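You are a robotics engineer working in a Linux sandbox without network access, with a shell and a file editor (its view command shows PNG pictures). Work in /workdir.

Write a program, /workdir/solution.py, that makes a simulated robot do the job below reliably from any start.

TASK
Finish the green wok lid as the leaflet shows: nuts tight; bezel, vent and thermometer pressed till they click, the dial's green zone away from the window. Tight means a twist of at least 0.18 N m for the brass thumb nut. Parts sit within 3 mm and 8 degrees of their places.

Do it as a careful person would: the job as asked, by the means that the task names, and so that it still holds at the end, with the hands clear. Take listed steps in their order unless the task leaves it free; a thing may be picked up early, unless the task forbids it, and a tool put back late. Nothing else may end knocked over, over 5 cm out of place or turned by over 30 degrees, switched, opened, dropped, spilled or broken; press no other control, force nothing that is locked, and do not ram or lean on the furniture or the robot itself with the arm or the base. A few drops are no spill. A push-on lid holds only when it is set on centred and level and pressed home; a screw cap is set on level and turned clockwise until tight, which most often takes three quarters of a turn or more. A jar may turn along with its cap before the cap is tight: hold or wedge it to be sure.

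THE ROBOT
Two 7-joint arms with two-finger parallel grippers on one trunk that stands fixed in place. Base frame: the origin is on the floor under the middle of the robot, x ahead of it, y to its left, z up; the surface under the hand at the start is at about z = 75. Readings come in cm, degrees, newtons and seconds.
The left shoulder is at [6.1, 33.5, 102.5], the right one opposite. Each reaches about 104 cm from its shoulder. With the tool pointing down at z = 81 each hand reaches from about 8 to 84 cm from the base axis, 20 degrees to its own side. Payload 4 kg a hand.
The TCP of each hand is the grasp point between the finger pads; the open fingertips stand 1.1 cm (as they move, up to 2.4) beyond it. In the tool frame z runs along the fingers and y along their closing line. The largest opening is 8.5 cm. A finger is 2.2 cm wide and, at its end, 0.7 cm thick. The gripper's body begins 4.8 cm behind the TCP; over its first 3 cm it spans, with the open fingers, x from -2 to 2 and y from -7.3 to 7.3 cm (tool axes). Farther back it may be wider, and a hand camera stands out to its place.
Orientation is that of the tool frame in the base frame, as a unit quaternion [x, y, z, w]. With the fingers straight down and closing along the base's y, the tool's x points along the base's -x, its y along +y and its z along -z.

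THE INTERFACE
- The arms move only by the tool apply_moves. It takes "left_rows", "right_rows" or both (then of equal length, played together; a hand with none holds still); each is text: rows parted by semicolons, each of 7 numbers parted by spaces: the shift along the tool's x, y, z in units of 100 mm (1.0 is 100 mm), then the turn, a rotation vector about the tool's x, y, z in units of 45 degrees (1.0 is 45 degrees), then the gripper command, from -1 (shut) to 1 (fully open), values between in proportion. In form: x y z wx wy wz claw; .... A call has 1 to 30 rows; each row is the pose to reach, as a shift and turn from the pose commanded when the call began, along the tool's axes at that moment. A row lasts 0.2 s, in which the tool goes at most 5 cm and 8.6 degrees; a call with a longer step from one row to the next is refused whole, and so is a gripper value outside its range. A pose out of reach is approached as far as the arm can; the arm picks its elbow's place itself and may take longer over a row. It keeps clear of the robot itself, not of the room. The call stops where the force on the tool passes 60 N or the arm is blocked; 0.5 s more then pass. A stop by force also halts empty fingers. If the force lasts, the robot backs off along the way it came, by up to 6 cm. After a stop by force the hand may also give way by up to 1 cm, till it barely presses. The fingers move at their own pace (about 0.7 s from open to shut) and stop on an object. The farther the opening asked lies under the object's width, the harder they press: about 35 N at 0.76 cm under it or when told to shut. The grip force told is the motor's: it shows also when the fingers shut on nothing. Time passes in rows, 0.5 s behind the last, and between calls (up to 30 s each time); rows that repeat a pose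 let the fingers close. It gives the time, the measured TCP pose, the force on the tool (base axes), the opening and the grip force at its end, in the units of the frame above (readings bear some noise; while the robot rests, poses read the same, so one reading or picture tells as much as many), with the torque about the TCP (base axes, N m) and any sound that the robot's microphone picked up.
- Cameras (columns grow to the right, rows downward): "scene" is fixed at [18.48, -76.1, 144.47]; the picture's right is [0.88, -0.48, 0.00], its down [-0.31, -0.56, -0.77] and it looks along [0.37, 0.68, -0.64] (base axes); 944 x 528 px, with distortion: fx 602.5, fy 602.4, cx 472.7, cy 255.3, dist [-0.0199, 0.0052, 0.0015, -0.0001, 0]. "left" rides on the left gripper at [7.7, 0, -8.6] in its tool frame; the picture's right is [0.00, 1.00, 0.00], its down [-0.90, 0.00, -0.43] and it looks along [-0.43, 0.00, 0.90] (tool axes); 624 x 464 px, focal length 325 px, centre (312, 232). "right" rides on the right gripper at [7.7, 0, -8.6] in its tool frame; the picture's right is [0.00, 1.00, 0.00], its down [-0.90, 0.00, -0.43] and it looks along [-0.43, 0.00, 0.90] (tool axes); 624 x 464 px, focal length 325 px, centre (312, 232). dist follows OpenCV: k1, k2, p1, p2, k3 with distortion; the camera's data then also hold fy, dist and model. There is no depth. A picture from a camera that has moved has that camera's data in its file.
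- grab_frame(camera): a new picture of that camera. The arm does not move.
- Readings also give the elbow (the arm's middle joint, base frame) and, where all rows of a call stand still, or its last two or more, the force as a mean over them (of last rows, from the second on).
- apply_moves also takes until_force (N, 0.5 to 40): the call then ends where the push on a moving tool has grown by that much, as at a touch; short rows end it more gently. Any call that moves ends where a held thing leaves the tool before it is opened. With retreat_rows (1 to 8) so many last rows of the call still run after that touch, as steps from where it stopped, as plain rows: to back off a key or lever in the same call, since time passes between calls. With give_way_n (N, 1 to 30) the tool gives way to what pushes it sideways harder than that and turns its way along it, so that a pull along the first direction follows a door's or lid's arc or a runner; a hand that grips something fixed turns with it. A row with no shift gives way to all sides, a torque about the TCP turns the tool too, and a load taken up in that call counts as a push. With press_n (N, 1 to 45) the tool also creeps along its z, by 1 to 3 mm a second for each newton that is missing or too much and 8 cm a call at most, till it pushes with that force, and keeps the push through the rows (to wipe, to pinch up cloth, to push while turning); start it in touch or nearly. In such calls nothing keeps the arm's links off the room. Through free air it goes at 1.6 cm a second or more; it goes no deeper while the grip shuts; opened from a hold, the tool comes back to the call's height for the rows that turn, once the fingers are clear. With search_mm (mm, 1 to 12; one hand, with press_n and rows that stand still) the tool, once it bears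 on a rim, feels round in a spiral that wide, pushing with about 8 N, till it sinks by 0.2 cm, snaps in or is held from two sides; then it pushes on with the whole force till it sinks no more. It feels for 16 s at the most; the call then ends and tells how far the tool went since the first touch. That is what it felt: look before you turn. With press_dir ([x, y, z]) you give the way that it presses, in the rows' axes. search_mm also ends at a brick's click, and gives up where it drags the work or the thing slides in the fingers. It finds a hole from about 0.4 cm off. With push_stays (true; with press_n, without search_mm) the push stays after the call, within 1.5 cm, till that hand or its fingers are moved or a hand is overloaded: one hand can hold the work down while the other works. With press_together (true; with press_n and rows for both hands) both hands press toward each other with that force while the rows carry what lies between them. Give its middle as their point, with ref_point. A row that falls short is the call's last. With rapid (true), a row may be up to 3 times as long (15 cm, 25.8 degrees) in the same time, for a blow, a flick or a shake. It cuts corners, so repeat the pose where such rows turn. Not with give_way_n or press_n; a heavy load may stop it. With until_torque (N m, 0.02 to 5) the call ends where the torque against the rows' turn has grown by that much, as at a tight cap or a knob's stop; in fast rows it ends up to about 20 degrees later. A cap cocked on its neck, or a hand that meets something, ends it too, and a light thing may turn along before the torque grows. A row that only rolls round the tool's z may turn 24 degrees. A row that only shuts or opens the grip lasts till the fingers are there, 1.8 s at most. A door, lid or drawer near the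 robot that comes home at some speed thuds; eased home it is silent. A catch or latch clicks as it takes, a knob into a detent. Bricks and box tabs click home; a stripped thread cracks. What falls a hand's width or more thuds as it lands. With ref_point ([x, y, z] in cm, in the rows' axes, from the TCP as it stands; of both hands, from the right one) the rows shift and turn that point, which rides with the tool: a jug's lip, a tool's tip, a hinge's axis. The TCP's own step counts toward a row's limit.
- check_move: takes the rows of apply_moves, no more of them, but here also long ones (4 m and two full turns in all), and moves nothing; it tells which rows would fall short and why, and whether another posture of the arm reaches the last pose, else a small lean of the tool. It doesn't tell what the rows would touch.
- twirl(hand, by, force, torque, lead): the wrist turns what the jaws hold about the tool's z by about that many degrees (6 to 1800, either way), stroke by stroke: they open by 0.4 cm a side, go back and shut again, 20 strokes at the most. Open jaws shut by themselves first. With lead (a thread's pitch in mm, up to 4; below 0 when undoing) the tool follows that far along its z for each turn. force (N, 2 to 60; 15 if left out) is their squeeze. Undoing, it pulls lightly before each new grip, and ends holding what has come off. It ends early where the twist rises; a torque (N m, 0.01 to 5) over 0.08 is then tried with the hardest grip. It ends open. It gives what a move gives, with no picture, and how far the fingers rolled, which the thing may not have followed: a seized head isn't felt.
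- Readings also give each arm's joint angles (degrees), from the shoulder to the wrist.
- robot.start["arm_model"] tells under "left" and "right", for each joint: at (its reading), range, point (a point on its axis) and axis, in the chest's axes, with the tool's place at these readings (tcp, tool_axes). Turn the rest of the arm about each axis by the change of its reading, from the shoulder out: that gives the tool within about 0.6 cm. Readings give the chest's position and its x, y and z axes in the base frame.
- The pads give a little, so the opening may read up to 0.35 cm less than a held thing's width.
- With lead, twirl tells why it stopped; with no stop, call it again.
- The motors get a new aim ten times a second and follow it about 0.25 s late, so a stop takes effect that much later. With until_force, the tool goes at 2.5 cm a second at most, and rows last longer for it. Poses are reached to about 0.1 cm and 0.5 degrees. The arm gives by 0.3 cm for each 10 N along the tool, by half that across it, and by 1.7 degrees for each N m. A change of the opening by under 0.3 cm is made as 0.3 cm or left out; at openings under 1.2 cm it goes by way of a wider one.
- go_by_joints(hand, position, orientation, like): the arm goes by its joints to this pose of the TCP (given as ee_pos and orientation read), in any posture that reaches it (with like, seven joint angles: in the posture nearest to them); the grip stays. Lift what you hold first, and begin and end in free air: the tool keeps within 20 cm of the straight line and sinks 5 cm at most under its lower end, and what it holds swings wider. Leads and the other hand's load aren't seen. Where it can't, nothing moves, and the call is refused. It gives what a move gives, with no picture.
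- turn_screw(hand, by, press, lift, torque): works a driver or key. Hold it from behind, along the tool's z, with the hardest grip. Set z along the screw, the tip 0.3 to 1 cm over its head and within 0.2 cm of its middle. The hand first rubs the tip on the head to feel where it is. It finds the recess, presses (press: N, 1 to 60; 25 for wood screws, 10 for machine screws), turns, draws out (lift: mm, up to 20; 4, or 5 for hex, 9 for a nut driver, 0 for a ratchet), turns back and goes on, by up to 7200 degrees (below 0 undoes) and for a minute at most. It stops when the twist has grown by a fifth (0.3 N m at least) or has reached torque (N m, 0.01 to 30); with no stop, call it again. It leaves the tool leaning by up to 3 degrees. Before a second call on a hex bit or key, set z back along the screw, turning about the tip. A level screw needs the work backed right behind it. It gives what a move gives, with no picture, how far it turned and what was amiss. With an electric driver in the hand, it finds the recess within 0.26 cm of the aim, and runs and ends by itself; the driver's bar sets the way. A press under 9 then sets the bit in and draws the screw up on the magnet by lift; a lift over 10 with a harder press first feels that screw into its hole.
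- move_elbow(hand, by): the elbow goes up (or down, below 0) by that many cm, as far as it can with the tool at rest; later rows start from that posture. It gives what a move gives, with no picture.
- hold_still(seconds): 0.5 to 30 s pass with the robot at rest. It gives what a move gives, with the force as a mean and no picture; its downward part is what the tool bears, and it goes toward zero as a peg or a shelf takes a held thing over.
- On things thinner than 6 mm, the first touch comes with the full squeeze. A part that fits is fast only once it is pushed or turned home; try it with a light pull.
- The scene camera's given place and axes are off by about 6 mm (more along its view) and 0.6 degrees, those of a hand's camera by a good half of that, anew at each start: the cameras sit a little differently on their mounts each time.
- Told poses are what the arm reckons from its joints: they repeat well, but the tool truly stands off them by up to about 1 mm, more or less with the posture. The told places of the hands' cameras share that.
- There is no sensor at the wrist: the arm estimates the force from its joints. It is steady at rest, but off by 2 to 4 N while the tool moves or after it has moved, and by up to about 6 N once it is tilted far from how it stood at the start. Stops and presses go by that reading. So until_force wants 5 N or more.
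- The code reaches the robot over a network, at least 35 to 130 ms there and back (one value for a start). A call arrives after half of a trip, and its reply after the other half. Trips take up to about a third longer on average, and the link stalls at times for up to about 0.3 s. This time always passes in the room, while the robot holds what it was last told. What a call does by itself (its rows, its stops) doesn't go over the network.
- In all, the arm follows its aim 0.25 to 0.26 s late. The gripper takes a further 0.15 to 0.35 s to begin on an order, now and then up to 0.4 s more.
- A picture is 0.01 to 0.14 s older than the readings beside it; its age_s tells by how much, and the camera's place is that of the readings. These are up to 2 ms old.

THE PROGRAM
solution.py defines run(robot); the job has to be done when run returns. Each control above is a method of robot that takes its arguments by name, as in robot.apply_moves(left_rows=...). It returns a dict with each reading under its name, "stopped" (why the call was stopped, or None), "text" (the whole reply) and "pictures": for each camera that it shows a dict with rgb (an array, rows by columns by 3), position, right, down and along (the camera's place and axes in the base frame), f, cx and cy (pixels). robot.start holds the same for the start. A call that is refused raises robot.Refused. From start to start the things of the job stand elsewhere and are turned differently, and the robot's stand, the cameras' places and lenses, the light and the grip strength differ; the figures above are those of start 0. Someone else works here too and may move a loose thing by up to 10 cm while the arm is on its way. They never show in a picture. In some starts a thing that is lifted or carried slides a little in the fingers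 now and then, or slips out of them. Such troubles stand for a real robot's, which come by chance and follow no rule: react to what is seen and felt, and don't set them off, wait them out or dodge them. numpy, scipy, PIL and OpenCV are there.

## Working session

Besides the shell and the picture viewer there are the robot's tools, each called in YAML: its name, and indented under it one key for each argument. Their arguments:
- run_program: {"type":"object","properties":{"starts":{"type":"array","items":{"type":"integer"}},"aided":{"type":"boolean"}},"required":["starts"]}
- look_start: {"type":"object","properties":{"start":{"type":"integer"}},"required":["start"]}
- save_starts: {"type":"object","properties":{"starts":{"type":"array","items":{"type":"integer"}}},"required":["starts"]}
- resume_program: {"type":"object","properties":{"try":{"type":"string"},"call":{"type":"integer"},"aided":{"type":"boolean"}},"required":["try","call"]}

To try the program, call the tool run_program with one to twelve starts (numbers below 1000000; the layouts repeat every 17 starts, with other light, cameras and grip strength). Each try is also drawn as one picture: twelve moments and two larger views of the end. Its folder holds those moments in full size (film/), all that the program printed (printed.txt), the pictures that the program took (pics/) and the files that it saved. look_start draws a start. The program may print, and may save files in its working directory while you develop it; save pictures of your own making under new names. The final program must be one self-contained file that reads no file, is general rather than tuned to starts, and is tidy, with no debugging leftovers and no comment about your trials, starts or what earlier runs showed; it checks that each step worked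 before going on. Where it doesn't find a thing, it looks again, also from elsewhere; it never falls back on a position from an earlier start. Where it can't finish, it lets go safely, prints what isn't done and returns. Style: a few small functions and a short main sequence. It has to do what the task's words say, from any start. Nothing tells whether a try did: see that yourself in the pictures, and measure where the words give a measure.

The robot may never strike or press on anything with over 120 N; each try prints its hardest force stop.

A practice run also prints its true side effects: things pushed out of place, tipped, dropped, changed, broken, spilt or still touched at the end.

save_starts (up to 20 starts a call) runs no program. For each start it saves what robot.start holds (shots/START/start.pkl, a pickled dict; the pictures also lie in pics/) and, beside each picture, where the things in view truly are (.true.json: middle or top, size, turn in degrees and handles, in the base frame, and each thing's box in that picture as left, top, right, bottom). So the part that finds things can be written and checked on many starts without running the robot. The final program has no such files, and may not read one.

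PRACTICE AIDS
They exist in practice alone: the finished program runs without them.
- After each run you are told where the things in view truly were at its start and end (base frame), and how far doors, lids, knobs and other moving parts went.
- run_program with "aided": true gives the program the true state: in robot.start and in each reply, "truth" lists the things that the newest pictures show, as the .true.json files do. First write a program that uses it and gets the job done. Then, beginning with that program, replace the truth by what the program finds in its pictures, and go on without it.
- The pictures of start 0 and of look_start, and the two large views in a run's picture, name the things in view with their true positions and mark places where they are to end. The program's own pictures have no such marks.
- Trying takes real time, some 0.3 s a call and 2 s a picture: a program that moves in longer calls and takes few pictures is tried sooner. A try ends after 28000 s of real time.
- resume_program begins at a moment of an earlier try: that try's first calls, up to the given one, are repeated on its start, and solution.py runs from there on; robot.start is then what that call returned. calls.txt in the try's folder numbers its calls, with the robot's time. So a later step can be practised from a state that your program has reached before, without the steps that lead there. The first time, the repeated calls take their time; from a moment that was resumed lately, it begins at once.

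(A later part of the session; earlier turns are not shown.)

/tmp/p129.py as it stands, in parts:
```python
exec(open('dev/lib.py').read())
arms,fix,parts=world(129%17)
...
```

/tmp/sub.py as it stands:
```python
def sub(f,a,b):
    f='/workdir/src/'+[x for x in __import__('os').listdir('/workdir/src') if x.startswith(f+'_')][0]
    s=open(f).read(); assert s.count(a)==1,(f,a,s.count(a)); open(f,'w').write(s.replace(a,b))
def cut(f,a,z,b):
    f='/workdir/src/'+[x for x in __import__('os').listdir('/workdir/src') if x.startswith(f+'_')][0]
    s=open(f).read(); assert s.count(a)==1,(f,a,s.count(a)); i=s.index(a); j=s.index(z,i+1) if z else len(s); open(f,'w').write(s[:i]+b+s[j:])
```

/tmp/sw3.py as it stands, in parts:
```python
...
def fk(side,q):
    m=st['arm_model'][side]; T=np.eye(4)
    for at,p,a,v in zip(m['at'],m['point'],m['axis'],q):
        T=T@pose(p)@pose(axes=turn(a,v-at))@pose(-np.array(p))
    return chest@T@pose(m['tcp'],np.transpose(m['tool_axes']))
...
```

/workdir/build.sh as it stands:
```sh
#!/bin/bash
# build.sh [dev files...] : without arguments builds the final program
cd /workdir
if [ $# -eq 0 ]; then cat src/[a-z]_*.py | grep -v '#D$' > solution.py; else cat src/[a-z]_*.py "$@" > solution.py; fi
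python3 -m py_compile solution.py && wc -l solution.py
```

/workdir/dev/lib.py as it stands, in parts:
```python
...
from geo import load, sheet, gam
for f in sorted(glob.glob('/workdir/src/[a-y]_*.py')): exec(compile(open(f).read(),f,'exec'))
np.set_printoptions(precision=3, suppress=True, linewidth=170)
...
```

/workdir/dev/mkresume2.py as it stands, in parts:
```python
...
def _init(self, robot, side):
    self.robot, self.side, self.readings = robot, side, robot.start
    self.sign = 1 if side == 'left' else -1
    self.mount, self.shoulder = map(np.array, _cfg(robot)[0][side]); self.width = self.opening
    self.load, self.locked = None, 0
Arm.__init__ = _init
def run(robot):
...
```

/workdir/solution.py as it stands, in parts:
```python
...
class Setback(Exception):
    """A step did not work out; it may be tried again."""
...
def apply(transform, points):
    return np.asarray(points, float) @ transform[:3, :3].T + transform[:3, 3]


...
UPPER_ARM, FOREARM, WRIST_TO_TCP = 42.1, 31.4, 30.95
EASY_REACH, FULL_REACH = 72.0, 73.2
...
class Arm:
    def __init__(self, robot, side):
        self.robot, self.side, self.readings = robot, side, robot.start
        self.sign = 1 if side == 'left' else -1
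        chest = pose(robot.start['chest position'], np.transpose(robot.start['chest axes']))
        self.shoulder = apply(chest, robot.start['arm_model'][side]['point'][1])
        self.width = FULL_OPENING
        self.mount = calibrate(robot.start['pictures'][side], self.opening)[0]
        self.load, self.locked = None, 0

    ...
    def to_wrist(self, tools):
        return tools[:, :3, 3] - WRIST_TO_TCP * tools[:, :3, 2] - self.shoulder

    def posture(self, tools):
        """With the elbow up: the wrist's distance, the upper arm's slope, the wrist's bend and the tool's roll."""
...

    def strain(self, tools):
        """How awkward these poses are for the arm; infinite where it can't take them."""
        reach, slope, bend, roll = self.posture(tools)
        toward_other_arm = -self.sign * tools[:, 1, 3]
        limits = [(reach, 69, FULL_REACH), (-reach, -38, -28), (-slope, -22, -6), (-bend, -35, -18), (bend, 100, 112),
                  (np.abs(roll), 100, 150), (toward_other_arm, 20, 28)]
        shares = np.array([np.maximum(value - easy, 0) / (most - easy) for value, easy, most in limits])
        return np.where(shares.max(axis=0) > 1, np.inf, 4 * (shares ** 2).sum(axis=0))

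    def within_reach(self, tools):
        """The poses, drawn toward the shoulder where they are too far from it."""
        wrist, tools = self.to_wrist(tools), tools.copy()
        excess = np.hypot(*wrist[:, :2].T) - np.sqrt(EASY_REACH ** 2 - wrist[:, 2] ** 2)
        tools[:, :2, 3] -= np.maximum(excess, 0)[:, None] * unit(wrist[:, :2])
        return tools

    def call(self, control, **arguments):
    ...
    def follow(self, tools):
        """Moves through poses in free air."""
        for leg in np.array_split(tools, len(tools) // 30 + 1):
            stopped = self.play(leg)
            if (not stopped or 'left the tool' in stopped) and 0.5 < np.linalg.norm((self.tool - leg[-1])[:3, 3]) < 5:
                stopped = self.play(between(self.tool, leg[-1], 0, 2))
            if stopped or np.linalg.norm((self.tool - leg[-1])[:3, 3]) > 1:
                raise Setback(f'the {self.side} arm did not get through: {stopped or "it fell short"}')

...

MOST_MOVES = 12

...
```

```bash
cd /workdir; cat > /tmp/sw6.py <<'E'
exec(open('/tmp/sw3.py').read().split('last={}')[0])
import re
txt={}
for r in rows:
    if r[8]:
        if r[0] not in txt: txt[r[0]]=open(f'/workdir/runs/{r[0]}/log.txt').read().split('\n')
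        l=[l for l in txt[r[0]] if l.startswith(f'  #{r[1]} ')][0]
        why=re.search(r'\(row \d+: (.*?)\) (left|right) joints',l); why=why.group(1) if why else l[-150:]
        if 'body' in why or 'other' in why or 'itself' in why or 'own' in why:
            T=fk(r[2],r[7]); print(r[0],r[1],r[2][0],'sw %.0f'%r[3],'w',r[5],np.round(r[6]),'tcp',T[:3,3],why)
print('--- ok near')
seen=set()
for r in rows:
    w=r[5]
    if not r[8] and w[0]<16 and w[1]<-15:
        k=tuple((w//3).astype(int))
        if k in seen: continue
        seen.add(k); T=fk(r[2],r[7]); print(r[0],r[1],r[2][0],'sw %.0f'%r[3],'w',w,np.round(r[6]),'tcp',T[:3,3])
import collections
c=collections.Counter()
for r in rows:
    if r[8] and r[0]>='015':
        l=[l for l in txt[r[0]] if l.startswith(f'  #{r[1]} ')][0]; why=re.search(r'\(row \d+: (.*?)[;(]',l); c[why.group(1) if why else '?']+=1
print(c)
E
python3 /tmp/sw6.py
```

```text
017_start72 547 l sw 31 w [ 18. -40.  14.] [ 46.  31.  25. 115.] tcp [ 36. -15.  89.] the arm would meet the robot's body; short by 0.2 cm and 7.0 degrees
017_start73 587 l sw -61 w [ 33. -53.  18.] [65. 50. 73. 32.] tcp [ 38. -19.  89.] the arm would meet the other arm; short by 2.5 cm and 4.0 degrees
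017_start73 588 l sw -61 w [ 33. -53.  18.] [65. 50. 73. 32.] tcp [ 38. -19.  89.] the arm would meet the other arm; short by 0.4 cm and 0.0 degrees
017_start73 608 l sw -28 w [ 33. -52.  17.] [64. 50. 70. -5.] tcp [ 39. -18.  88.] the arm would meet the other arm; short by 3.3 cm and 4.0 degrees
017_start73 609 l sw -28 w [ 33. -52.  17.] [64. 50. 70. -5.] tcp [ 39. -18.  88.] the arm would meet the other arm; short by 1.5 cm and 0.0 degrees
017_start73 629 l sw -33 w [ 33. -56.  17.] [67. 54. 76.  6.] tcp [ 39. -23.  89.] the arm would meet the other arm; short by 2.8 cm and 4.0 degrees
017_start73 630 l sw -33 w [ 33. -56.  17.] [67. 54. 76.  6.] tcp [ 39. -23.  89.] the arm would meet the other arm; short by 1.3 cm and 0.0 degrees
017_start73 650 l sw -39 w [ 33. -51.  17.] [63. 48. 70. 66.] tcp [ 39. -16.  88.] the arm would meet the other arm; short by 1.6 cm and 3.0 degrees
017_start73 651 l sw -39 w [ 33. -51.  17.] [63. 48. 70. 66.] tcp [ 39. -16.  88.] the arm would meet the other arm; short by 1.2 cm and 0.0 degrees
017_start73 671 l sw -22 w [ 33. -49.  17.] [ 61.  46.  67. -43.] tcp [ 39. -15.  89.] the arm would meet the other arm; short by 2.2 cm and 1.0 degrees
017_start73 672 l sw -22 w [ 33. -49.  17.] [ 61.  46.  67. -43.] tcp [ 39. -15.  89.] the arm would meet the other arm; short by 1.2 cm and 0.0 degrees
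017_start73 692 l sw -23 w [ 33. -52.  18.] [ 64.  49.  71. -42.] tcp [ 39. -19.  89.] the arm would meet the other arm; short by 3.3 cm and 2.0 degrees
017_start73 693 l sw -23 w [ 32. -52.  17.] [ 64.  49.  71. -42.] tcp [ 38. -18.  89.] the arm would meet the other arm; short by 1.1 cm and 0.0 degrees
018_start89 138 r sw -6 w [  9. -62.  -1.] [ 62.  63.  71. 112.] tcp [42. 25. 87.] the arm would meet the other arm; short by 2.4 cm and 0.0 degrees
018_start89 139 r sw -6 w [  9. -62.  -1.] [ 62.  63.  71. 112.] tcp [42. 25. 87.] the arm would meet the other arm; short by 2.4 cm and 0.0 degrees
018_start89 221 r sw 117 w [ 15. -38.  12.] [ 42.  29.  29. -75.] tcp [38. 11. 90.] the arm would meet the robot's body; short by 1.0 cm and 2.0 degrees
018_start93 288 r sw -16 w [  9. -62.   5.] [63. 59. 40. 98.] tcp [36. 43. 89.] the arm would meet the other arm; short by 1.8 cm and 2.0 degrees
018_start93 314 r sw -17 w [ 10. -62.   5.] [63. 59. 39. 99.] tcp [37. 43. 90.] the arm would meet the other arm; short by 1.6 cm and 1.0 degrees
018_start93 340 r sw -17 w [ 10. -62.   5.] [63. 59. 39. 99.] tcp [37. 43. 90.] the arm would meet the other arm; short by 1.5 cm and 1.0 degrees
018_start93 366 r sw -17 w [  9. -62.   5.] [63. 59. 39. 98.] tcp [35. 43. 90.] the arm would meet the other arm; short by 1.5 cm and 1.0 degrees
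018_start99 145 r sw 15 w [ 11. -66.   3.] [ 67.  66.  67. 104.] tcp [41. 32. 86.] the arm would meet the other arm; short by 2.4 cm and 0.0 degrees
018_start99 146 r sw 15 w [ 11. -66.   3.] [ 67.  66.  67. 105.] tcp [41. 32. 86.] the arm would meet the other arm; short by 1.5 cm and 0.0 degrees
018_start99 165 r sw 33 w [ 11. -66.   4.] [ 67.  66.  67. 104.] tcp [40. 33. 87.] the arm would meet the other arm; short by 0.7 cm and 0.0 degrees
018_start99 185 r sw 21 w [ 12. -66.   4.] [ 67.  66.  68. 104.] tcp [41. 32. 87.] the arm would meet the other arm; short by 2.2 cm and 0.0 degrees
018_start99 186 r sw 21 w [ 12. -66.   4.] [ 67.  66.  68. 104.] tcp [41. 32. 87.] the arm would meet the other arm; short by 1.5 cm and 0.0 degrees
018_start99 205 r sw 33 w [ 11. -66.   4.] [ 67.  66.  68. 104.] tcp [40. 32. 87.] the arm would meet the other arm; short by 0.4 cm and 0.0 degrees
018_start99 225 r sw 16 w [ 11. -66.   4.] [ 67.  65.  67. 104.] tcp [40. 33. 87.] the arm would meet the other arm; short by 0.6 cm and 0.0 degrees
024_start115 168 l sw 137 w [ 15. -34.   3.] [38. 40. 40. 44.] tcp [39.  5. 81.] the arm would meet the robot's body; short by 0.6 cm and 0.0 degrees
024_start115 169 l sw 137 w [ 15. -34.   3.] [38. 40. 40. 44.] tcp [39.  5. 81.] the arm would meet the robot's body; short by 0.6 cm and 0.0 degrees
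024_start115 170 l sw 137 w [ 15. -34.   3.] [38. 40. 40. 44.] tcp [39.  5. 81.] the arm would meet the robot's body; short by 0.6 cm and 1.0 degrees
024_start115 171 l sw 137 w [ 15. -34.   3.] [38. 40. 40. 44.] tcp [39.  5. 81.] the arm would meet the robot's body; short by 0.6 cm and 1.0 degrees
024_start115 172 l sw 137 w [ 15. -34.   3.] [38. 40. 40. 44.] tcp [39.  5. 81.] the arm would meet the robot's body; short by 0.6 cm and 1.0 degrees
024_start115 173 l sw 137 w [ 15. -34.   3.] [38. 40. 40. 44.] tcp [39.  5. 81.] the arm would meet the robot's body; short by 0.6 cm and 1.0 degrees
024_start115 174 l sw 137 w [ 15. -34.   3.] [38. 40. 40. 44.] tcp [39.  5. 81.] the arm would meet the robot's body; short by 0.6 cm and 0.0 degrees
024_start115 195 l sw 123 w [ 15. -33.   8.] [38. 32. 42. 56.] tcp [39.  6. 86.] the arm would meet the robot's body; short by 1.1 cm and 0.0 degrees
024_start115 198 l sw 139 w [ 15. -34.   2.] [37. 41. 40. 41.] tcp [39.  6. 80.] the arm would meet the robot's body; short by 0.3 cm and 0.0 degrees
024_start115 200 l sw 139 w [ 15. -34.   2.] [37. 41. 40. 41.] tcp [39.  6. 80.] the arm would meet the robot's body; short by 0.6 cm and 0.0 degrees
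024_start124 334 l sw 123 w [ 15. -38.  11.] [42. 31. 36. 66.] tcp [39. -7. 89.] the arm would meet the robot's body; short by 2.9 cm and 7.0 degrees
--- ok near
011_start7 428 r sw -15 w [ 16. -50.   9.] [ 53.  45.  39. -96.] tcp [35. 20. 83.]
016_start61 305 l sw 3 w [ 15. -45.  21.] [ 51.  29.  57. -63.] tcp [ 21. -12.  92.]
016_start62 294 l sw -8 w [ 10. -38.   4.] [40. 40. 55. 25.] tcp [31.  9. 83.]
016_start62 296 l sw -8 w [  9. -38.   1.] [39. 44. 50. 23.] tcp [30.  8. 79.]
016_start62 297 l sw -8 w [  9. -38.  -1.] [39. 46. 49. 19.] tcp [30.  8. 78.]
016_start62 320 r sw -34 w [  7. -48.   3.] [ 49.  47.  61. -38.] tcp [31.  5. 82.]
016_start62 322 r sw -36 w [  7. -48.   1.] [ 49.  49.  59. -36.] tcp [31.  5. 80.]
016_start62 323 r sw -36 w [  7. -48.  -1.] [ 49.  51.  58. -34.] tcp [30.  5. 78.]
016_start62 340 r sw -27 w [ 16. -58.   3.] [ 60.  58.  72. -52.] tcp [38. 14. 82.]
016_start62 342 r sw -27 w [ 15. -58.   2.] [ 60.  59.  68. -51.] tcp [39. 15. 80.]
016_start62 343 r sw -26 w [ 15. -58.  -1.] [ 60.  61.  67. -50.] tcp [38. 15. 78.]
016_start64 114 r sw -32 w [ 14. -57.   2.] [ 59.  58.  62. -70.] tcp [38. 17. 79.]
016_start64 118 r sw -32 w [ 14. -58.   4.] [ 60.  56.  65. -70.] tcp [38. 17. 83.]
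017_start68 146 r sw -33 w [ 12. -53.   3.] [ 54.  51.  64. -46.] tcp [35.  9. 82.]
017_start68 148 r sw -33 w [ 11. -53.   1.] [ 54.  53.  62. -43.] tcp [34. 10. 80.]
017_start68 149 r sw -32 w [ 12. -53.  -1.] [ 54.  56.  61. -41.] tcp [35.  9. 78.]
017_start68 264 l sw -41 w [ 12. -42.   4.] [43. 42. 45. 40.] tcp [37. -5. 83.]
017_start68 266 l sw -40 w [ 12. -41.   1.] [43. 46. 44. 37.] tcp [38. -4. 80.]
017_start68 268 l sw -40 w [ 12. -41.  -1.] [43. 48. 43. 33.] tcp [37. -5. 78.]
017_start69 406 l sw -44 w [ 16. -45.   9.] [49. 39. 46. 68.] tcp [34. -8. 84.]
017_start69 460 l sw -44 w [ 15. -45.   9.] [49. 40. 47. 68.] tcp [34. -8. 83.]
017_start72 259 r sw -34 w [ 15. -70.   3.] [ 72.  77.  98. -61.] tcp [36. 24. 82.]
017_start72 261 r sw -36 w [ 15. -70.   0.] [ 72.  79.  97. -59.] tcp [36. 23. 79.]
017_start72 262 r sw -36 w [ 16. -70.  -1.] [ 72.  80.  95. -58.] tcp [37. 24. 78.]
017_start72 570 l sw -12 w [ 11. -57.   1.] [58. 58. 63. 53.] tcp [ 36. -16.  79.]
017_start72 571 l sw -12 w [ 11. -57.  -2.] [58. 60. 62. 52.] tcp [ 36. -16.  78.]
018_start89 131 r sw -5 w [  8. -60.  -4.] [ 61.  65.  66. 117.] tcp [41. 26. 83.]
018_start89 133 r sw -6 w [  9. -62.  -8.] [ 63.  70.  68. 117.] tcp [41. 26. 79.]
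018_start89 134 r sw -5 w [  9. -62. -10.] [ 63.  72.  68. 118.] tcp [42. 26. 78.]
018_start89 254 r sw -34 w [ 10. -55.   4.] [ 56.  52.  51. -66.] tcp [36. 23. 83.]
018_start89 258 r sw -34 w [ 10. -57.   1.] [ 58.  57.  54. -65.] tcp [37. 22. 80.]
018_start89 259 r sw -33 w [ 10. -57.  -1.] [ 58.  59.  53. -62.] tcp [36. 23. 78.]
018_start89 261 r sw -34 w [ 10. -57.   3.] [ 58.  55.  55. -66.] tcp [36. 23. 82.]
018_start89 410 l sw -13 w [  6. -52.  -4.] [  52.   58.   65. -133.] tcp [ 39. -16.  83.]
018_start89 412 l sw -13 w [  6. -52.  -8.] [  53.   62.   64. -136.] tcp [ 39. -15.  79.]
018_start89 413 l sw -12 w [  6. -52. -10.] [  53.   64.   65. -138.] tcp [ 39. -16.  78.]
018_start89 415 l sw -13 w [  6. -52.  -5.] [  53.   59.   65. -134.] tcp [ 39. -15.  82.]
018_start93 146 r sw 6 w [ 12. -68.  -0.] [ 69.  73.  89. 121.] tcp [38. 23. 82.]
018_start93 149 r sw 6 w [ 12. -68.  -5.] [ 69.  77.  86. 124.] tcp [38. 23. 78.]
018_start93 191 l sw -22 w [ 10. -51.  -4.] [  52.   57.   45. -124.] tcp [ 39. -24.  80.]
024_start115 166 l sw 134 w [ 16. -34.   5.] [38. 36. 40. 48.] tcp [39.  5. 82.]
024_start115 199 l sw 139 w [ 15. -34.   2.] [37. 41. 40. 41.] tcp [39.  6. 80.]
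024_start115 223 l sw 18 w [ 15. -34.   2.] [37. 41. 39. 29.] tcp [39.  5. 80.]
024_start115 224 l sw 20 w [ 15. -34.  -0.] [37. 44. 38. 23.] tcp [39.  5. 78.]
024_start118 164 r sw -35 w [ 12. -51.   1.] [ 53.  52.  46. -54.] tcp [38. 18. 80.]
024_start118 165 r sw -35 w [ 12. -51.   1.] [ 52.  52.  46. -54.] tcp [38. 17. 80.]
024_start118 166 r sw -35 w [ 11. -51.  -1.] [ 52.  54.  45. -52.] tcp [37. 17. 77.]
024_start124 390 l sw -23 w [ 13. -44.   4.] [46. 44. 42. 48.] tcp [ 39. -10.  83.]
024_start124 392 l sw -23 w [ 12. -43.   1.] [44. 47. 39. 42.] tcp [38. -9. 79.]
024_start124 393 l sw -23 w [ 12. -43.  -1.] [44. 49. 39. 37.] tcp [ 38. -10.  78.]
Counter({'the arm would meet the other arm': 25, 'joint 7 at its end ': 22, "the arm would meet the robot's body": 13, 'joint 5, 7 at its end ': 2, 'joint 6 at its end ': 1, "the arm can't take that pose from this posture": 1})
```

```bash
cd /workdir; cp -r src src_old6; python3 - <<'E'
exec(open('/tmp/sub.py').read())
sub('e',"""        self.shoulder = apply(chest, robot.start['arm_model'][side]['point'][1])
""","""        self.shoulder, self.other_shoulder = [apply(chest, robot.start['arm_model'][either]['point'][1])
                                              for either in ('left', 'right')[::self.sign]]
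""")
sub('e',"""        self.load, self.locked = None, 0
""","""        self.load, self.locked, self.unreached = None, 0, []
""")
cut('e','    def strain(self, tools):','    def within_reach','''    def strain(self, tools):
        """How awkward these poses are for the arm, the more so near one that it did not get to; at worst infinite."""
        reach, slope, bend, roll = self.posture(tools)
        wrist = self.to_wrist(tools)
        off_other_arm = np.linalg.norm((wrist + self.shoulder - self.other_shoulder)[:, :2], axis=1)
        limits = [(reach, 69, FULL_REACH), (-reach, -38, -28), (-slope, -22, -6), (-bend, -35, -18), (bend, 100, 112),
                  (np.abs(roll), 100, 150), (-self.sign * tools[:, 1, 3], 20, 28), (-wrist[:, 0], -14, -6),
                  (-off_other_arm, -20, -14)]
        shares = np.array([np.maximum(value - easy, 0) / (most - easy) for value, easy, most in limits])
        costs = np.where(shares.max(axis=0) > 1, np.inf, 4 * (shares ** 2).sum(axis=0))
        for tool in self.unreached:
            apart = np.linalg.norm((tools - tool) @ [6, 0, -WRIST_TO_TCP, 1], axis=1)
            costs += 12 * np.exp(-(apart / 15) ** 2)
        return costs

''')
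sub('e',"""                raise Setback(f'the {self.side} arm did not get through""","""                self.unreached.append(tools[-1])
                raise Setback(f'the {self.side} arm did not get through""")
sub('i','MOST_MOVES = 12','MOST_MOVES = 16')
E
sed -i "s/self.load, self.locked = None, 0/self.load, self.locked, self.unreached = None, 0, []; self.other_shoulder = self.shoulder * [1, -1, 1]/" dev/mkresume2.py
./build.sh; awk 'length>120' solution.py; python3 /tmp/p129.py | grep -A1 cost
sed "s#dev/lib.py#/tmp/lib_old.py#" /tmp/chain.py > /tmp/chain_old.py; sed "s#/workdir/src/#/workdir/src_old6/#" dev/lib.py > /tmp/lib_old.py
(timeout 560 python3 /tmp/chain_old.py 7 200 > /tmp/c_old.txt &  timeout 560 python3 /tmp/chain.py 7 200 > /tmp/c_new.txt; wait); wc -l /tmp/c_old.txt /tmp/c_new.txt; grep -c "DEAD\|LOOP\|NOROUTE" /tmp/c_old.txt /tmp/c_new.txt
```

```text
1694 solution.py
left cost 69.82762612133435 pick [ 42.512 -26.768  77.514] z [ 0.72  -0.262 -0.643] yaw -200.0 posture [  54.282   60.122   38.795 -133.182] wrist [[ 14.107 -52.171  -5.071]] strain [4.636]
  place [39.452 -7.782 77.514] z [-0.492 -0.413 -0.766] yaw -140.0 [ 56.327  57.873  64.209 -43.508] [0.]
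--
right cost 71.28134784755039 pick [ 43.469 -25.89   77.67 ] z [ 0.112 -0.633 -0.766] yaw -80.0 posture [ 42.709  48.023  52.888 -23.639] wrist [[33.531 26.43  -1.101]] strain [0.]
  place [41.52  10.144 77.571] z [-0.754  0.133 -0.643] yaw -9.999999999999986 [  70.256   79.41   104.247 -139.467] [3.351]
  171 /tmp/c_old.txt
  157 /tmp/c_new.txt
  328 total
/tmp/c_old.txt:11
/tmp/c_new.txt:10
```

```bash
cd /workdir; echo OLD; head -157 /tmp/c_old.txt | grep "DEAD\|LOOP\|NOROUTE"; echo NEW; grep "DEAD\|LOOP\|NOROUTE" /tmp/c_new.txt; python3 - <<'E'
import re
a=open('/tmp/c_old.txt').read().split('\n')[:157]; b=open('/tmp/c_new.txt').read().split('\n')[:157]
print(sum(x.count(':') for x in a),sum(x.count(':') for x in b))
for x,y in zip(a,b):
    if x.count(':')!=y.count(':'): print(x);print('   ',y)
E
```

```text
OLD
1 bar 90 [42. 29.] -110 DEAD 1s
10 bar 90 [71. 32.] 98 DEAD 1s
3 bar 90 [48.  3.] 179 DEAD 1s
1 bar 90 [ 69. -28.] -119 DEAD 1s
3 bar 90 [ 58. -25.] 61 DEAD 1s
10 bezel 180 [ 42. -15.] -173 l14:90@180(50/40) l0:90@180(0/0) l0:90@180(0/0) l0:90@180(0/0) l0:90@180(0/0) l0:90@180(0/0) LOOP 7s
11 bar 90 [36. 24.] -2 DEAD 1s
14 bar 90 [42. -3.] 38 DEAD 1s
5 bar 90 [ 55. -25.] 165 DEAD 1s
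16 bar 90 [ 39. -20.] 134 DEAD 1s
NEW
1 bar 90 [42. 29.] -110 DEAD 1s
10 bar 90 [71. 32.] 98 DEAD 1s
3 bar 90 [48.  3.] 179 DEAD 1s
1 bar 90 [ 69. -28.] -119 DEAD 1s
3 bar 90 [ 58. -25.] 61 DEAD 1s
10 bezel 180 [ 42. -15.] -173 l14:90@180(50/40) l0:90@180(0/0) l0:90@180(0/0) l0:90@180(0/0) l0:90@180(0/0) l0:90@180(0/0) LOOP 6s
11 bar 90 [36. 24.] -2 DEAD 1s
14 bar 90 [42. -3.] 38 DEAD 1s
5 bar 90 [ 55. -25.] 165 DEAD 1s
16 bar 90 [ 39. -20.] 134 DEAD 1s
296 307
13 washer 90 [43. -5.] -4 r2:90@170(0/0) r15:seat(60/30) 5s
    13 washer 90 [43. -5.] -4 r2:90@170(0/0) r24:0@168(40/50) r1:seat(0/0) 8s
6 post 180 [ 66. -17.] -135 l13:100@180(40/40) r22:0@0(40/60) r2:seat(0/0) 7s
    6 post 180 [ 66. -17.] -135 l13:100@180(40/40) r1:100@180(0/0) l23:0@-3(40/60) r3:seat(10/10) 9s
9 bezel 180 [ 66. -40.] 22 r14:90@180(50/40) l20:seat(61/30) 2s
    9 bezel 180 [ 66. -40.] 22 r14:90@180(50/40) l23:0@-125(41/50) l7:seat(0/0) 9s
15 thermometer 90 [ 74. -38.] 32 r8:52@150(0/38) r7:seat(52/0) 5s
    15 thermometer 90 [ 74. -38.] 32 r8:52@150(0/38) r5:hole(32/20) r2:seat(0/0) 9s
4 valve 180 [ 42. -32.] -97 r15:90@150(40/50) r19:seat(40/50) 2s
    4 valve 180 [ 42. -32.] -97 r15:90@150(40/50) r8:40@180(20/30) l6:seat(30/10) 8s
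9 bezel 180 [45.  4.] -173 r14:90@150(40/50) r20:seat(60/30) 4s
    9 bezel 180 [45.  4.] -173 r14:90@150(40/50) r24:0@-21(41/50) r6:seat(0/0) 8s
1 bezel 180 [ 49. -36.] -11 r14:90@170(40/50) r21:seat(61/30) 2s
    1 bezel 180 [ 49. -36.] -11 r14:90@170(40/50) r23:0@-28(40/50) r6:seat(0/0) 7s
0 washer 90 [ 55. -30.] 37 r3:90@170(0/0) r14:seat(60/30) 3s
    0 washer 90 [ 55. -30.] 37 r3:90@170(0/0) r22:0@165(30/60) r2:seat(10/10) 6s
9 thermometer 90 [73. 40.] -2 l8:52@-150(0/38) l13:seat(62/10) 4s
    9 thermometer 90 [73. 40.] -2 l8:52@-150(0/38) l6:hole(12/40) r1:seat(0/0) 6s
16 bezel 90 [45.  2.] 15 r2:90@170(0/0) r19:seat(61/30) 4s
    16 bezel 90 [45.  2.] 15 r2:90@170(0/0) r22:0@-35(41/50) r6:seat(0/0) 8s
9 bezel 180 [42. 25.] -118 l14:90@-150(40/50) l21:seat(60/30) 3s
    9 bezel 180 [42. 25.] -118 l14:90@-150(40/50) l26:0@147(40/50) l7:seat(0/0) 7s
```

```bash
cd /workdir; cat dev/drop.py; for r in 017 018 019 020 021 022 024 025; do echo == $r; for d in runs/${r}_start*; do echo "$(basename $d): $(cat $d/printed.txt | grep -v '^$' | cut -c1-60 | uniq -c | sed 's/^ *//' | tr '\n' '|' | cut -c1-260)"; done; done
```

```text
# recovery test: the fingers are opened at a random moment of the carry
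import random
RNG = random.Random(); COUNT = [None]; DROPPED = {}; CUR = [None]; LAST = [None]
CHOSEN = []
_pick, _play, _mount = pick, Arm.play, mount
def pick(bench, plan):
    COUNT[0] = RNG.randint(2, 17) if CUR[0] not in DROPPED and CUR[0].name in CHOSEN else None
    DROPPED.setdefault(CUR[0], 0)
    _pick(bench, plan)
def play(self, tools, **options):
    if options: COUNT[0] = None if self.load else COUNT[0]
    if not self.load or COUNT[0] is None: return _play(self, tools, **options)
    if COUNT[0] >= len(tools):
        COUNT[0] -= len(tools); return _play(self, tools, **options)
    k, COUNT[0] = COUNT[0], None
    tools = np.concatenate([tools, [tools[-1]] * 3])[:min(k + 4, 30)]
    steps = inverse(self.tool) @ tools
    w = np.where(np.arange(len(steps)) >= k, self.load.width + 0.6, self.width)
    rows = np.c_[steps[:, :3, 3] / 10, Rotation.from_matrix(steps[:, :3, :3]).as_rotvec(degrees=True) / 45, np.clip(2 * w / FULL_OPENING - 1, -1, 1)]
    name, self.load, self.width = self.load.name, None, w[-1]
    self.call('apply_moves', **{f'{self.side}_rows': ';'.join(' '.join(f'{v:.5f}' for v in r) for r in rows)})
    note('TESTDROP', name)
    raise Setback(f'the {name} was let fall for the test')
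Arm.play = play
def mount(bench, step):
    CUR[0] = step
    if step.name == LAST[0] or max(a.readings['time'] for a in bench.arms) > 1350: note('END OF TEST'); return False
    if _mount(bench, step): return True
    note('FAILED', step.name); print('FAILED', step.name)
    return False
_run2 = run
def run(robot):
    RNG.seed(str(robot.start['left_ee_pos']) + str(robot.start['right_ee_pos']) + str(robot.start['pictures']['left']['rgb'].sum()))
    if RNG.random() < 0.7:
        CHOSEN[:] = 'bezel', 'thermometer', 'grommet', 'valve'; LAST[0] = 'washer'
    else:
        CHOSEN[:] = 'washer', 'shield', 'post', 'bar', 'nut'; LAST[0] = 'seal'; STEPS[:] = STEPS[6:] + STEPS[:6]
    _run2(robot)
== 017
017_start68: 1 pane: the pane was let fall for the test|1 bezel: the bezel was let fall for the test|1 thermometer: the thermometer is not where it was|1 valve: the valve was let fall for the test|2 washer: the washer was let fall for the test|2 post: the post was let fall
017_start69: 1 pane: the pane was let fall for the test|1 bezel: the bezel was let fall for the test|1 bezel: the bezel is not where it seemed to be|4 bezel: the bezel is not to be seen|1 FAILED bezel|1 washer: the washer has left the fingers|1 shield: the shield was let f
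017_start70: 1 seal: the seal was let fall for the test|1 bezel: the bezel was let fall for the test|1 thermometer: the thermometer was let fall for the test|1 thermometer: the thermometer is not where it seemed to be|4 thermometer: the thermometer is not to be seen|1 FAIL
017_start72: 1 seal: the seal was let fall for the test|1 pane: the pane has left the fingers|1 pane: the fingers did not get the pane|1 valve: the valve was let fall for the test|1 shield: the shield was let fall for the test|1 post: the post was let fall for the test|1 b
017_start73: 1 bezel: the bezel was let fall for the test|1 grommet: the grommet was let fall for the test|11 grommet: the hand does not get at the grommet|1 FAILED grommet|1 washer: the washer was let fall for the test|2 post: the post was let fall for the test|6 nut: the
017_start75: 1 seal: the seal was let fall for the test|1 pane: the pane was let fall for the test|1 bezel: the bezel was let fall for the test|11 bezel: the hand does not get at the bezel|1 FAILED bezel|1 thermometer: the thermometer was let fall for the test|1 thermomete
017_start77: 1 seal: the seal was let fall for the test|1 bezel: the bezel was let fall for the test|11 bezel: the hand does not get at the bezel|1 FAILED bezel|1 grommet: the grommet was let fall for the test|1 valve: the valve was let fall for the test|1 valve: the valve
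017_start78: 1 pane: the pane was let fall for the test|1 pane: the pane is not on its place|1 bezel: the bezel is not where it was|1 thermometer: the thermometer was let fall for the test|1 thermometer: the thermometer is not where it seemed to be|4 thermometer: the therm
017_start79: 1 pane: the pane was let fall for the test|1 bezel: the bezel was let fall for the test|1 valve: the valve was let fall for the test|1 valve: the valve has left the fingers|1 washer: the washer was let fall for the test|1 The lid is finished.|
017_start81: 1 seal: the seal was let fall for the test|1 bezel: the bezel was let fall for the test|11 bezel: the hand does not get at the bezel|1 FAILED bezel|1 thermometer: the thermometer was let fall for the test|1 grommet: the grommet was let fall for the test|1 wash
017_start82: 1 seal: the seal was let fall for the test|1 pane: the pane was let fall for the test|1 bezel: the bezel was let fall for the test|1 bezel: the bezel is not where it seemed to be|4 bezel: the bezel is not to be seen|1 FAILED bezel|1 thermometer: the thermomete
017_start84: 1 bezel: the bezel was let fall for the test|2 bezel: the hand does not get at the bezel|1 FAILED bezel|1 thermometer: the thermometer was let fall for the test|2 thermometer: the thermometer is not to be seen|1 thermometer: the thermometer cannot be taken|2 t
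== 018
018_start100: 1 bezel: the bezel was let fall for the test|1 thermometer: the thermometer was let fall for the test|1 grommet: the grommet was let fall for the test|1 valve: the valve was let fall for the test|5 valve: the valve is not to be seen|1 FAILED valve|1 Not done: 
018_start85: 2 washer: the washer was let fall for the test|1 shield: the shield was let fall for the test|2 post: the post was let fall for the test|1 bar: the bar was let fall for the test|5 bar: the bar cannot be taken|1 FAILED bar|1 Not done: bar, nut, nut, seal, pane,
018_start86: 1 washer: the washer was let fall for the test|1 washer: the right arm did not get through: it fell short|1 washer: the washer has left the fingers|1 shield: the shield was let fall for the test|5 shield: the shield cannot be taken|1 FAILED shield|1 Not done: 
018_start87: 2 washer: the washer was let fall for the test|1 shield: the shield was let fall for the test|5 shield: the shield cannot be taken|1 FAILED shield|1 Not done: shield, post, post, bar, nut, nut, seal, pane, bez|
018_start88: 2 washer: the washer was let fall for the test|1 shield: the shield was let fall for the test|2 post: the post was let fall for the test|1 bar: the bar was let fall for the test|1 nut: the nut was let fall for the test|5 nut: the nut is not to be seen|1 nut: t
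018_start89: 1 bezel: the bezel was let fall for the test|1 bezel: the bezel is not where it seemed to be|1 bezel: the right arm did not get through: it fell short|1 thermometer: the thermometer was let fall for the test|1 thermometer: the right arm did not get through: it
018_start91: 1 washer: the fingers did not get the washer|1 washer: the washer was let fall for the test|1 shield: the shield was let fall for the test|1 shield: the fingers did not get the shield|3 shield: the shield cannot be taken|2 post: the post was let fall for the t
018_start92: 2 washer: the washer was let fall for the test|1 shield: the shield was let fall for the test|5 shield: the shield cannot be taken|1 FAILED shield|1 Not done: shield, post, post, bar, nut, nut, seal, pane, bez|
018_start93: 1 bezel: the bezel was let fall for the test|1 thermometer: the thermometer was let fall for the test|1 thermometer: the thermometer has left the fingers|1 grommet: the grommet was let fall for the test|1 grommet: the grommet has left the fingers|4 grommet: th
018_start95: 1 bezel: the bezel was let fall for the test|1 thermometer: the thermometer was let fall for the test|1 thermometer: the thermometer is not on its place|2 thermometer: the thermometer is not to be seen|1 thermometer: the thermometer is not where it seemed to b
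018_start97: 1 bezel: the bezel was let fall for the test|1 thermometer: the thermometer was let fall for the test|5 thermometer: the thermometer cannot be taken|1 FAILED thermometer|1 Not done: thermometer, grommet, valve, washer, washer, shiel|
018_start99: 1 bezel: the bezel was let fall for the test|1 thermometer: the thermometer was let fall for the test|5 thermometer: the right arm did not get through: it fell shor|1 FAILED thermometer|1 Not done: thermometer, grommet, valve, washer, washer, shiel|
== 019
019_start85: 1 bar: the bar could not be taken as it lay|1 RESULT True|
== 020
020_start97: 1 thermometer: the thermometer is not to be seen|1 RESULT True|
== 021
021_start92: 1 shield: the fingers did not get the shield|3 shield: the shield could not be taken as it lay|1 RESULT False|
== 022
022_start95: 1 thermometer: the thermometer is not to be seen|2 thermometer: the thermometer is not where it seemed to be|1 thermometer: the thermometer is not to be seen|1 RESULT False|
== 024
024_start114: 1 The lid is finished.|
024_start115: 2 grommet: the left arm did not get through: it fell short|2 grommet: something is in the way of the grommet|1 grommet: the left arm did not get through: it fell short|1 The lid is finished.|
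024_start116: 1 The lid is finished.|
024_start117: 1 The lid is finished.|
024_start118: 1 valve: the valve is not where it was|1 The lid is finished.|
024_start119: 1 bar: the bar is not where it was|1 The lid is finished.|
024_start120: 1 The lid is finished.|
024_start121: 1 The lid is finished.|
024_start122: 1 The lid is finished.|
024_start123: 1 The lid is finished.|
024_start124: 1 nut: the nut has left the fingers|2 nut: the left arm did not get through: it fell short|1 The lid is finished.|
024_start125: 1 shield: the fingers did not get the shield|1 post: the post is not where it was|1 The lid is finished.|
== 025
025_start126: 1 The lid is finished.|
025_start127: 1 The lid is finished.|
025_start128: 1 The lid is finished.|
025_start129: 1 nut: the nut has left the fingers|5 nut: the left arm did not get through: it fell short|1 Not done: nut|
025_start130: 1 The lid is finished.|
025_start131: 1 The lid is finished.|
025_start132: 1 shield: the shield has left the fingers|1 The lid is finished.|
025_start133: 1 shield: the shield has left the fingers|1 The lid is finished.|
025_start134: 1 nut: the nut has left the fingers|1 The lid is finished.|
025_start135: 1 bezel: the bezel is not where it was|1 The lid is finished.|
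025_start136: 1 The lid is finished.|
025_start137: 1 The lid is finished.|
```

```bash
cd /workdir; cat dev/ends.py; python3 dev/ends.py 025; cp v/a.png v/ends25.png
```

```text
"""ends.py RUNPREFIX : last hand-camera picture of each try"""
import sys,glob,os,cv2,numpy as np
tiles=[]
for d in sorted(glob.glob(f'/workdir/runs/{sys.argv[1]}_start*'),key=lambda d:int(d.split('start')[1])):
    fs=sorted(glob.glob(d+'/pics/*.png'),key=lambda p:int(os.path.basename(p).split('_')[0]))
    im=cv2.imread(fs[-1]); im=np.uint8(255*(im/255)**0.75); im=cv2.resize(im,None,fx=.72,fy=.72,interpolation=cv2.INTER_AREA)
    cv2.putText(im,d.split('start')[1],(5,22),0,.7,(0,255,255),2); tiles.append(im)
while len(tiles)%3: tiles.append(tiles[0]*0)
cv2.imwrite('/workdir/v/a.png',np.vstack([np.hstack(tiles[i:i+3]) for i in range(0,len(tiles),3)]))
```

View /workdir/v/ends25.png

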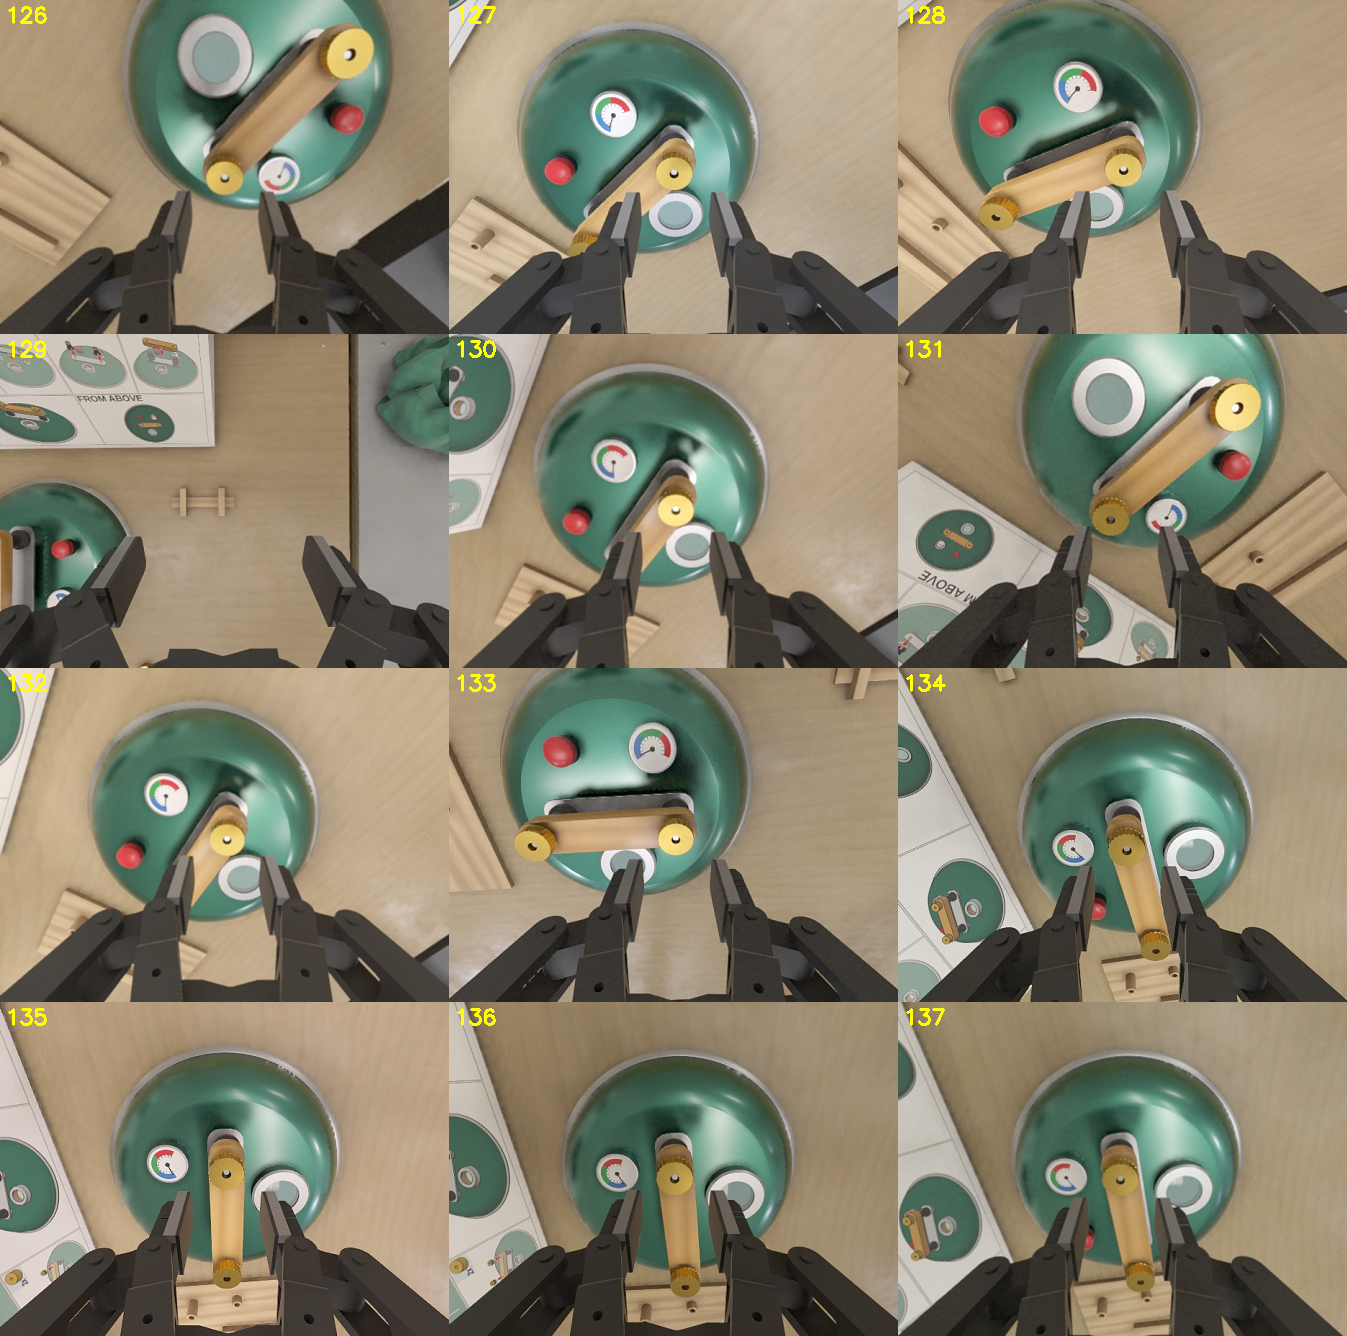

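```bash
cd /workdir; cp solution.py /workdir/dev/final_candidate.py; ./build.sh dev/head.py
```

```text
1749 solution.py
```

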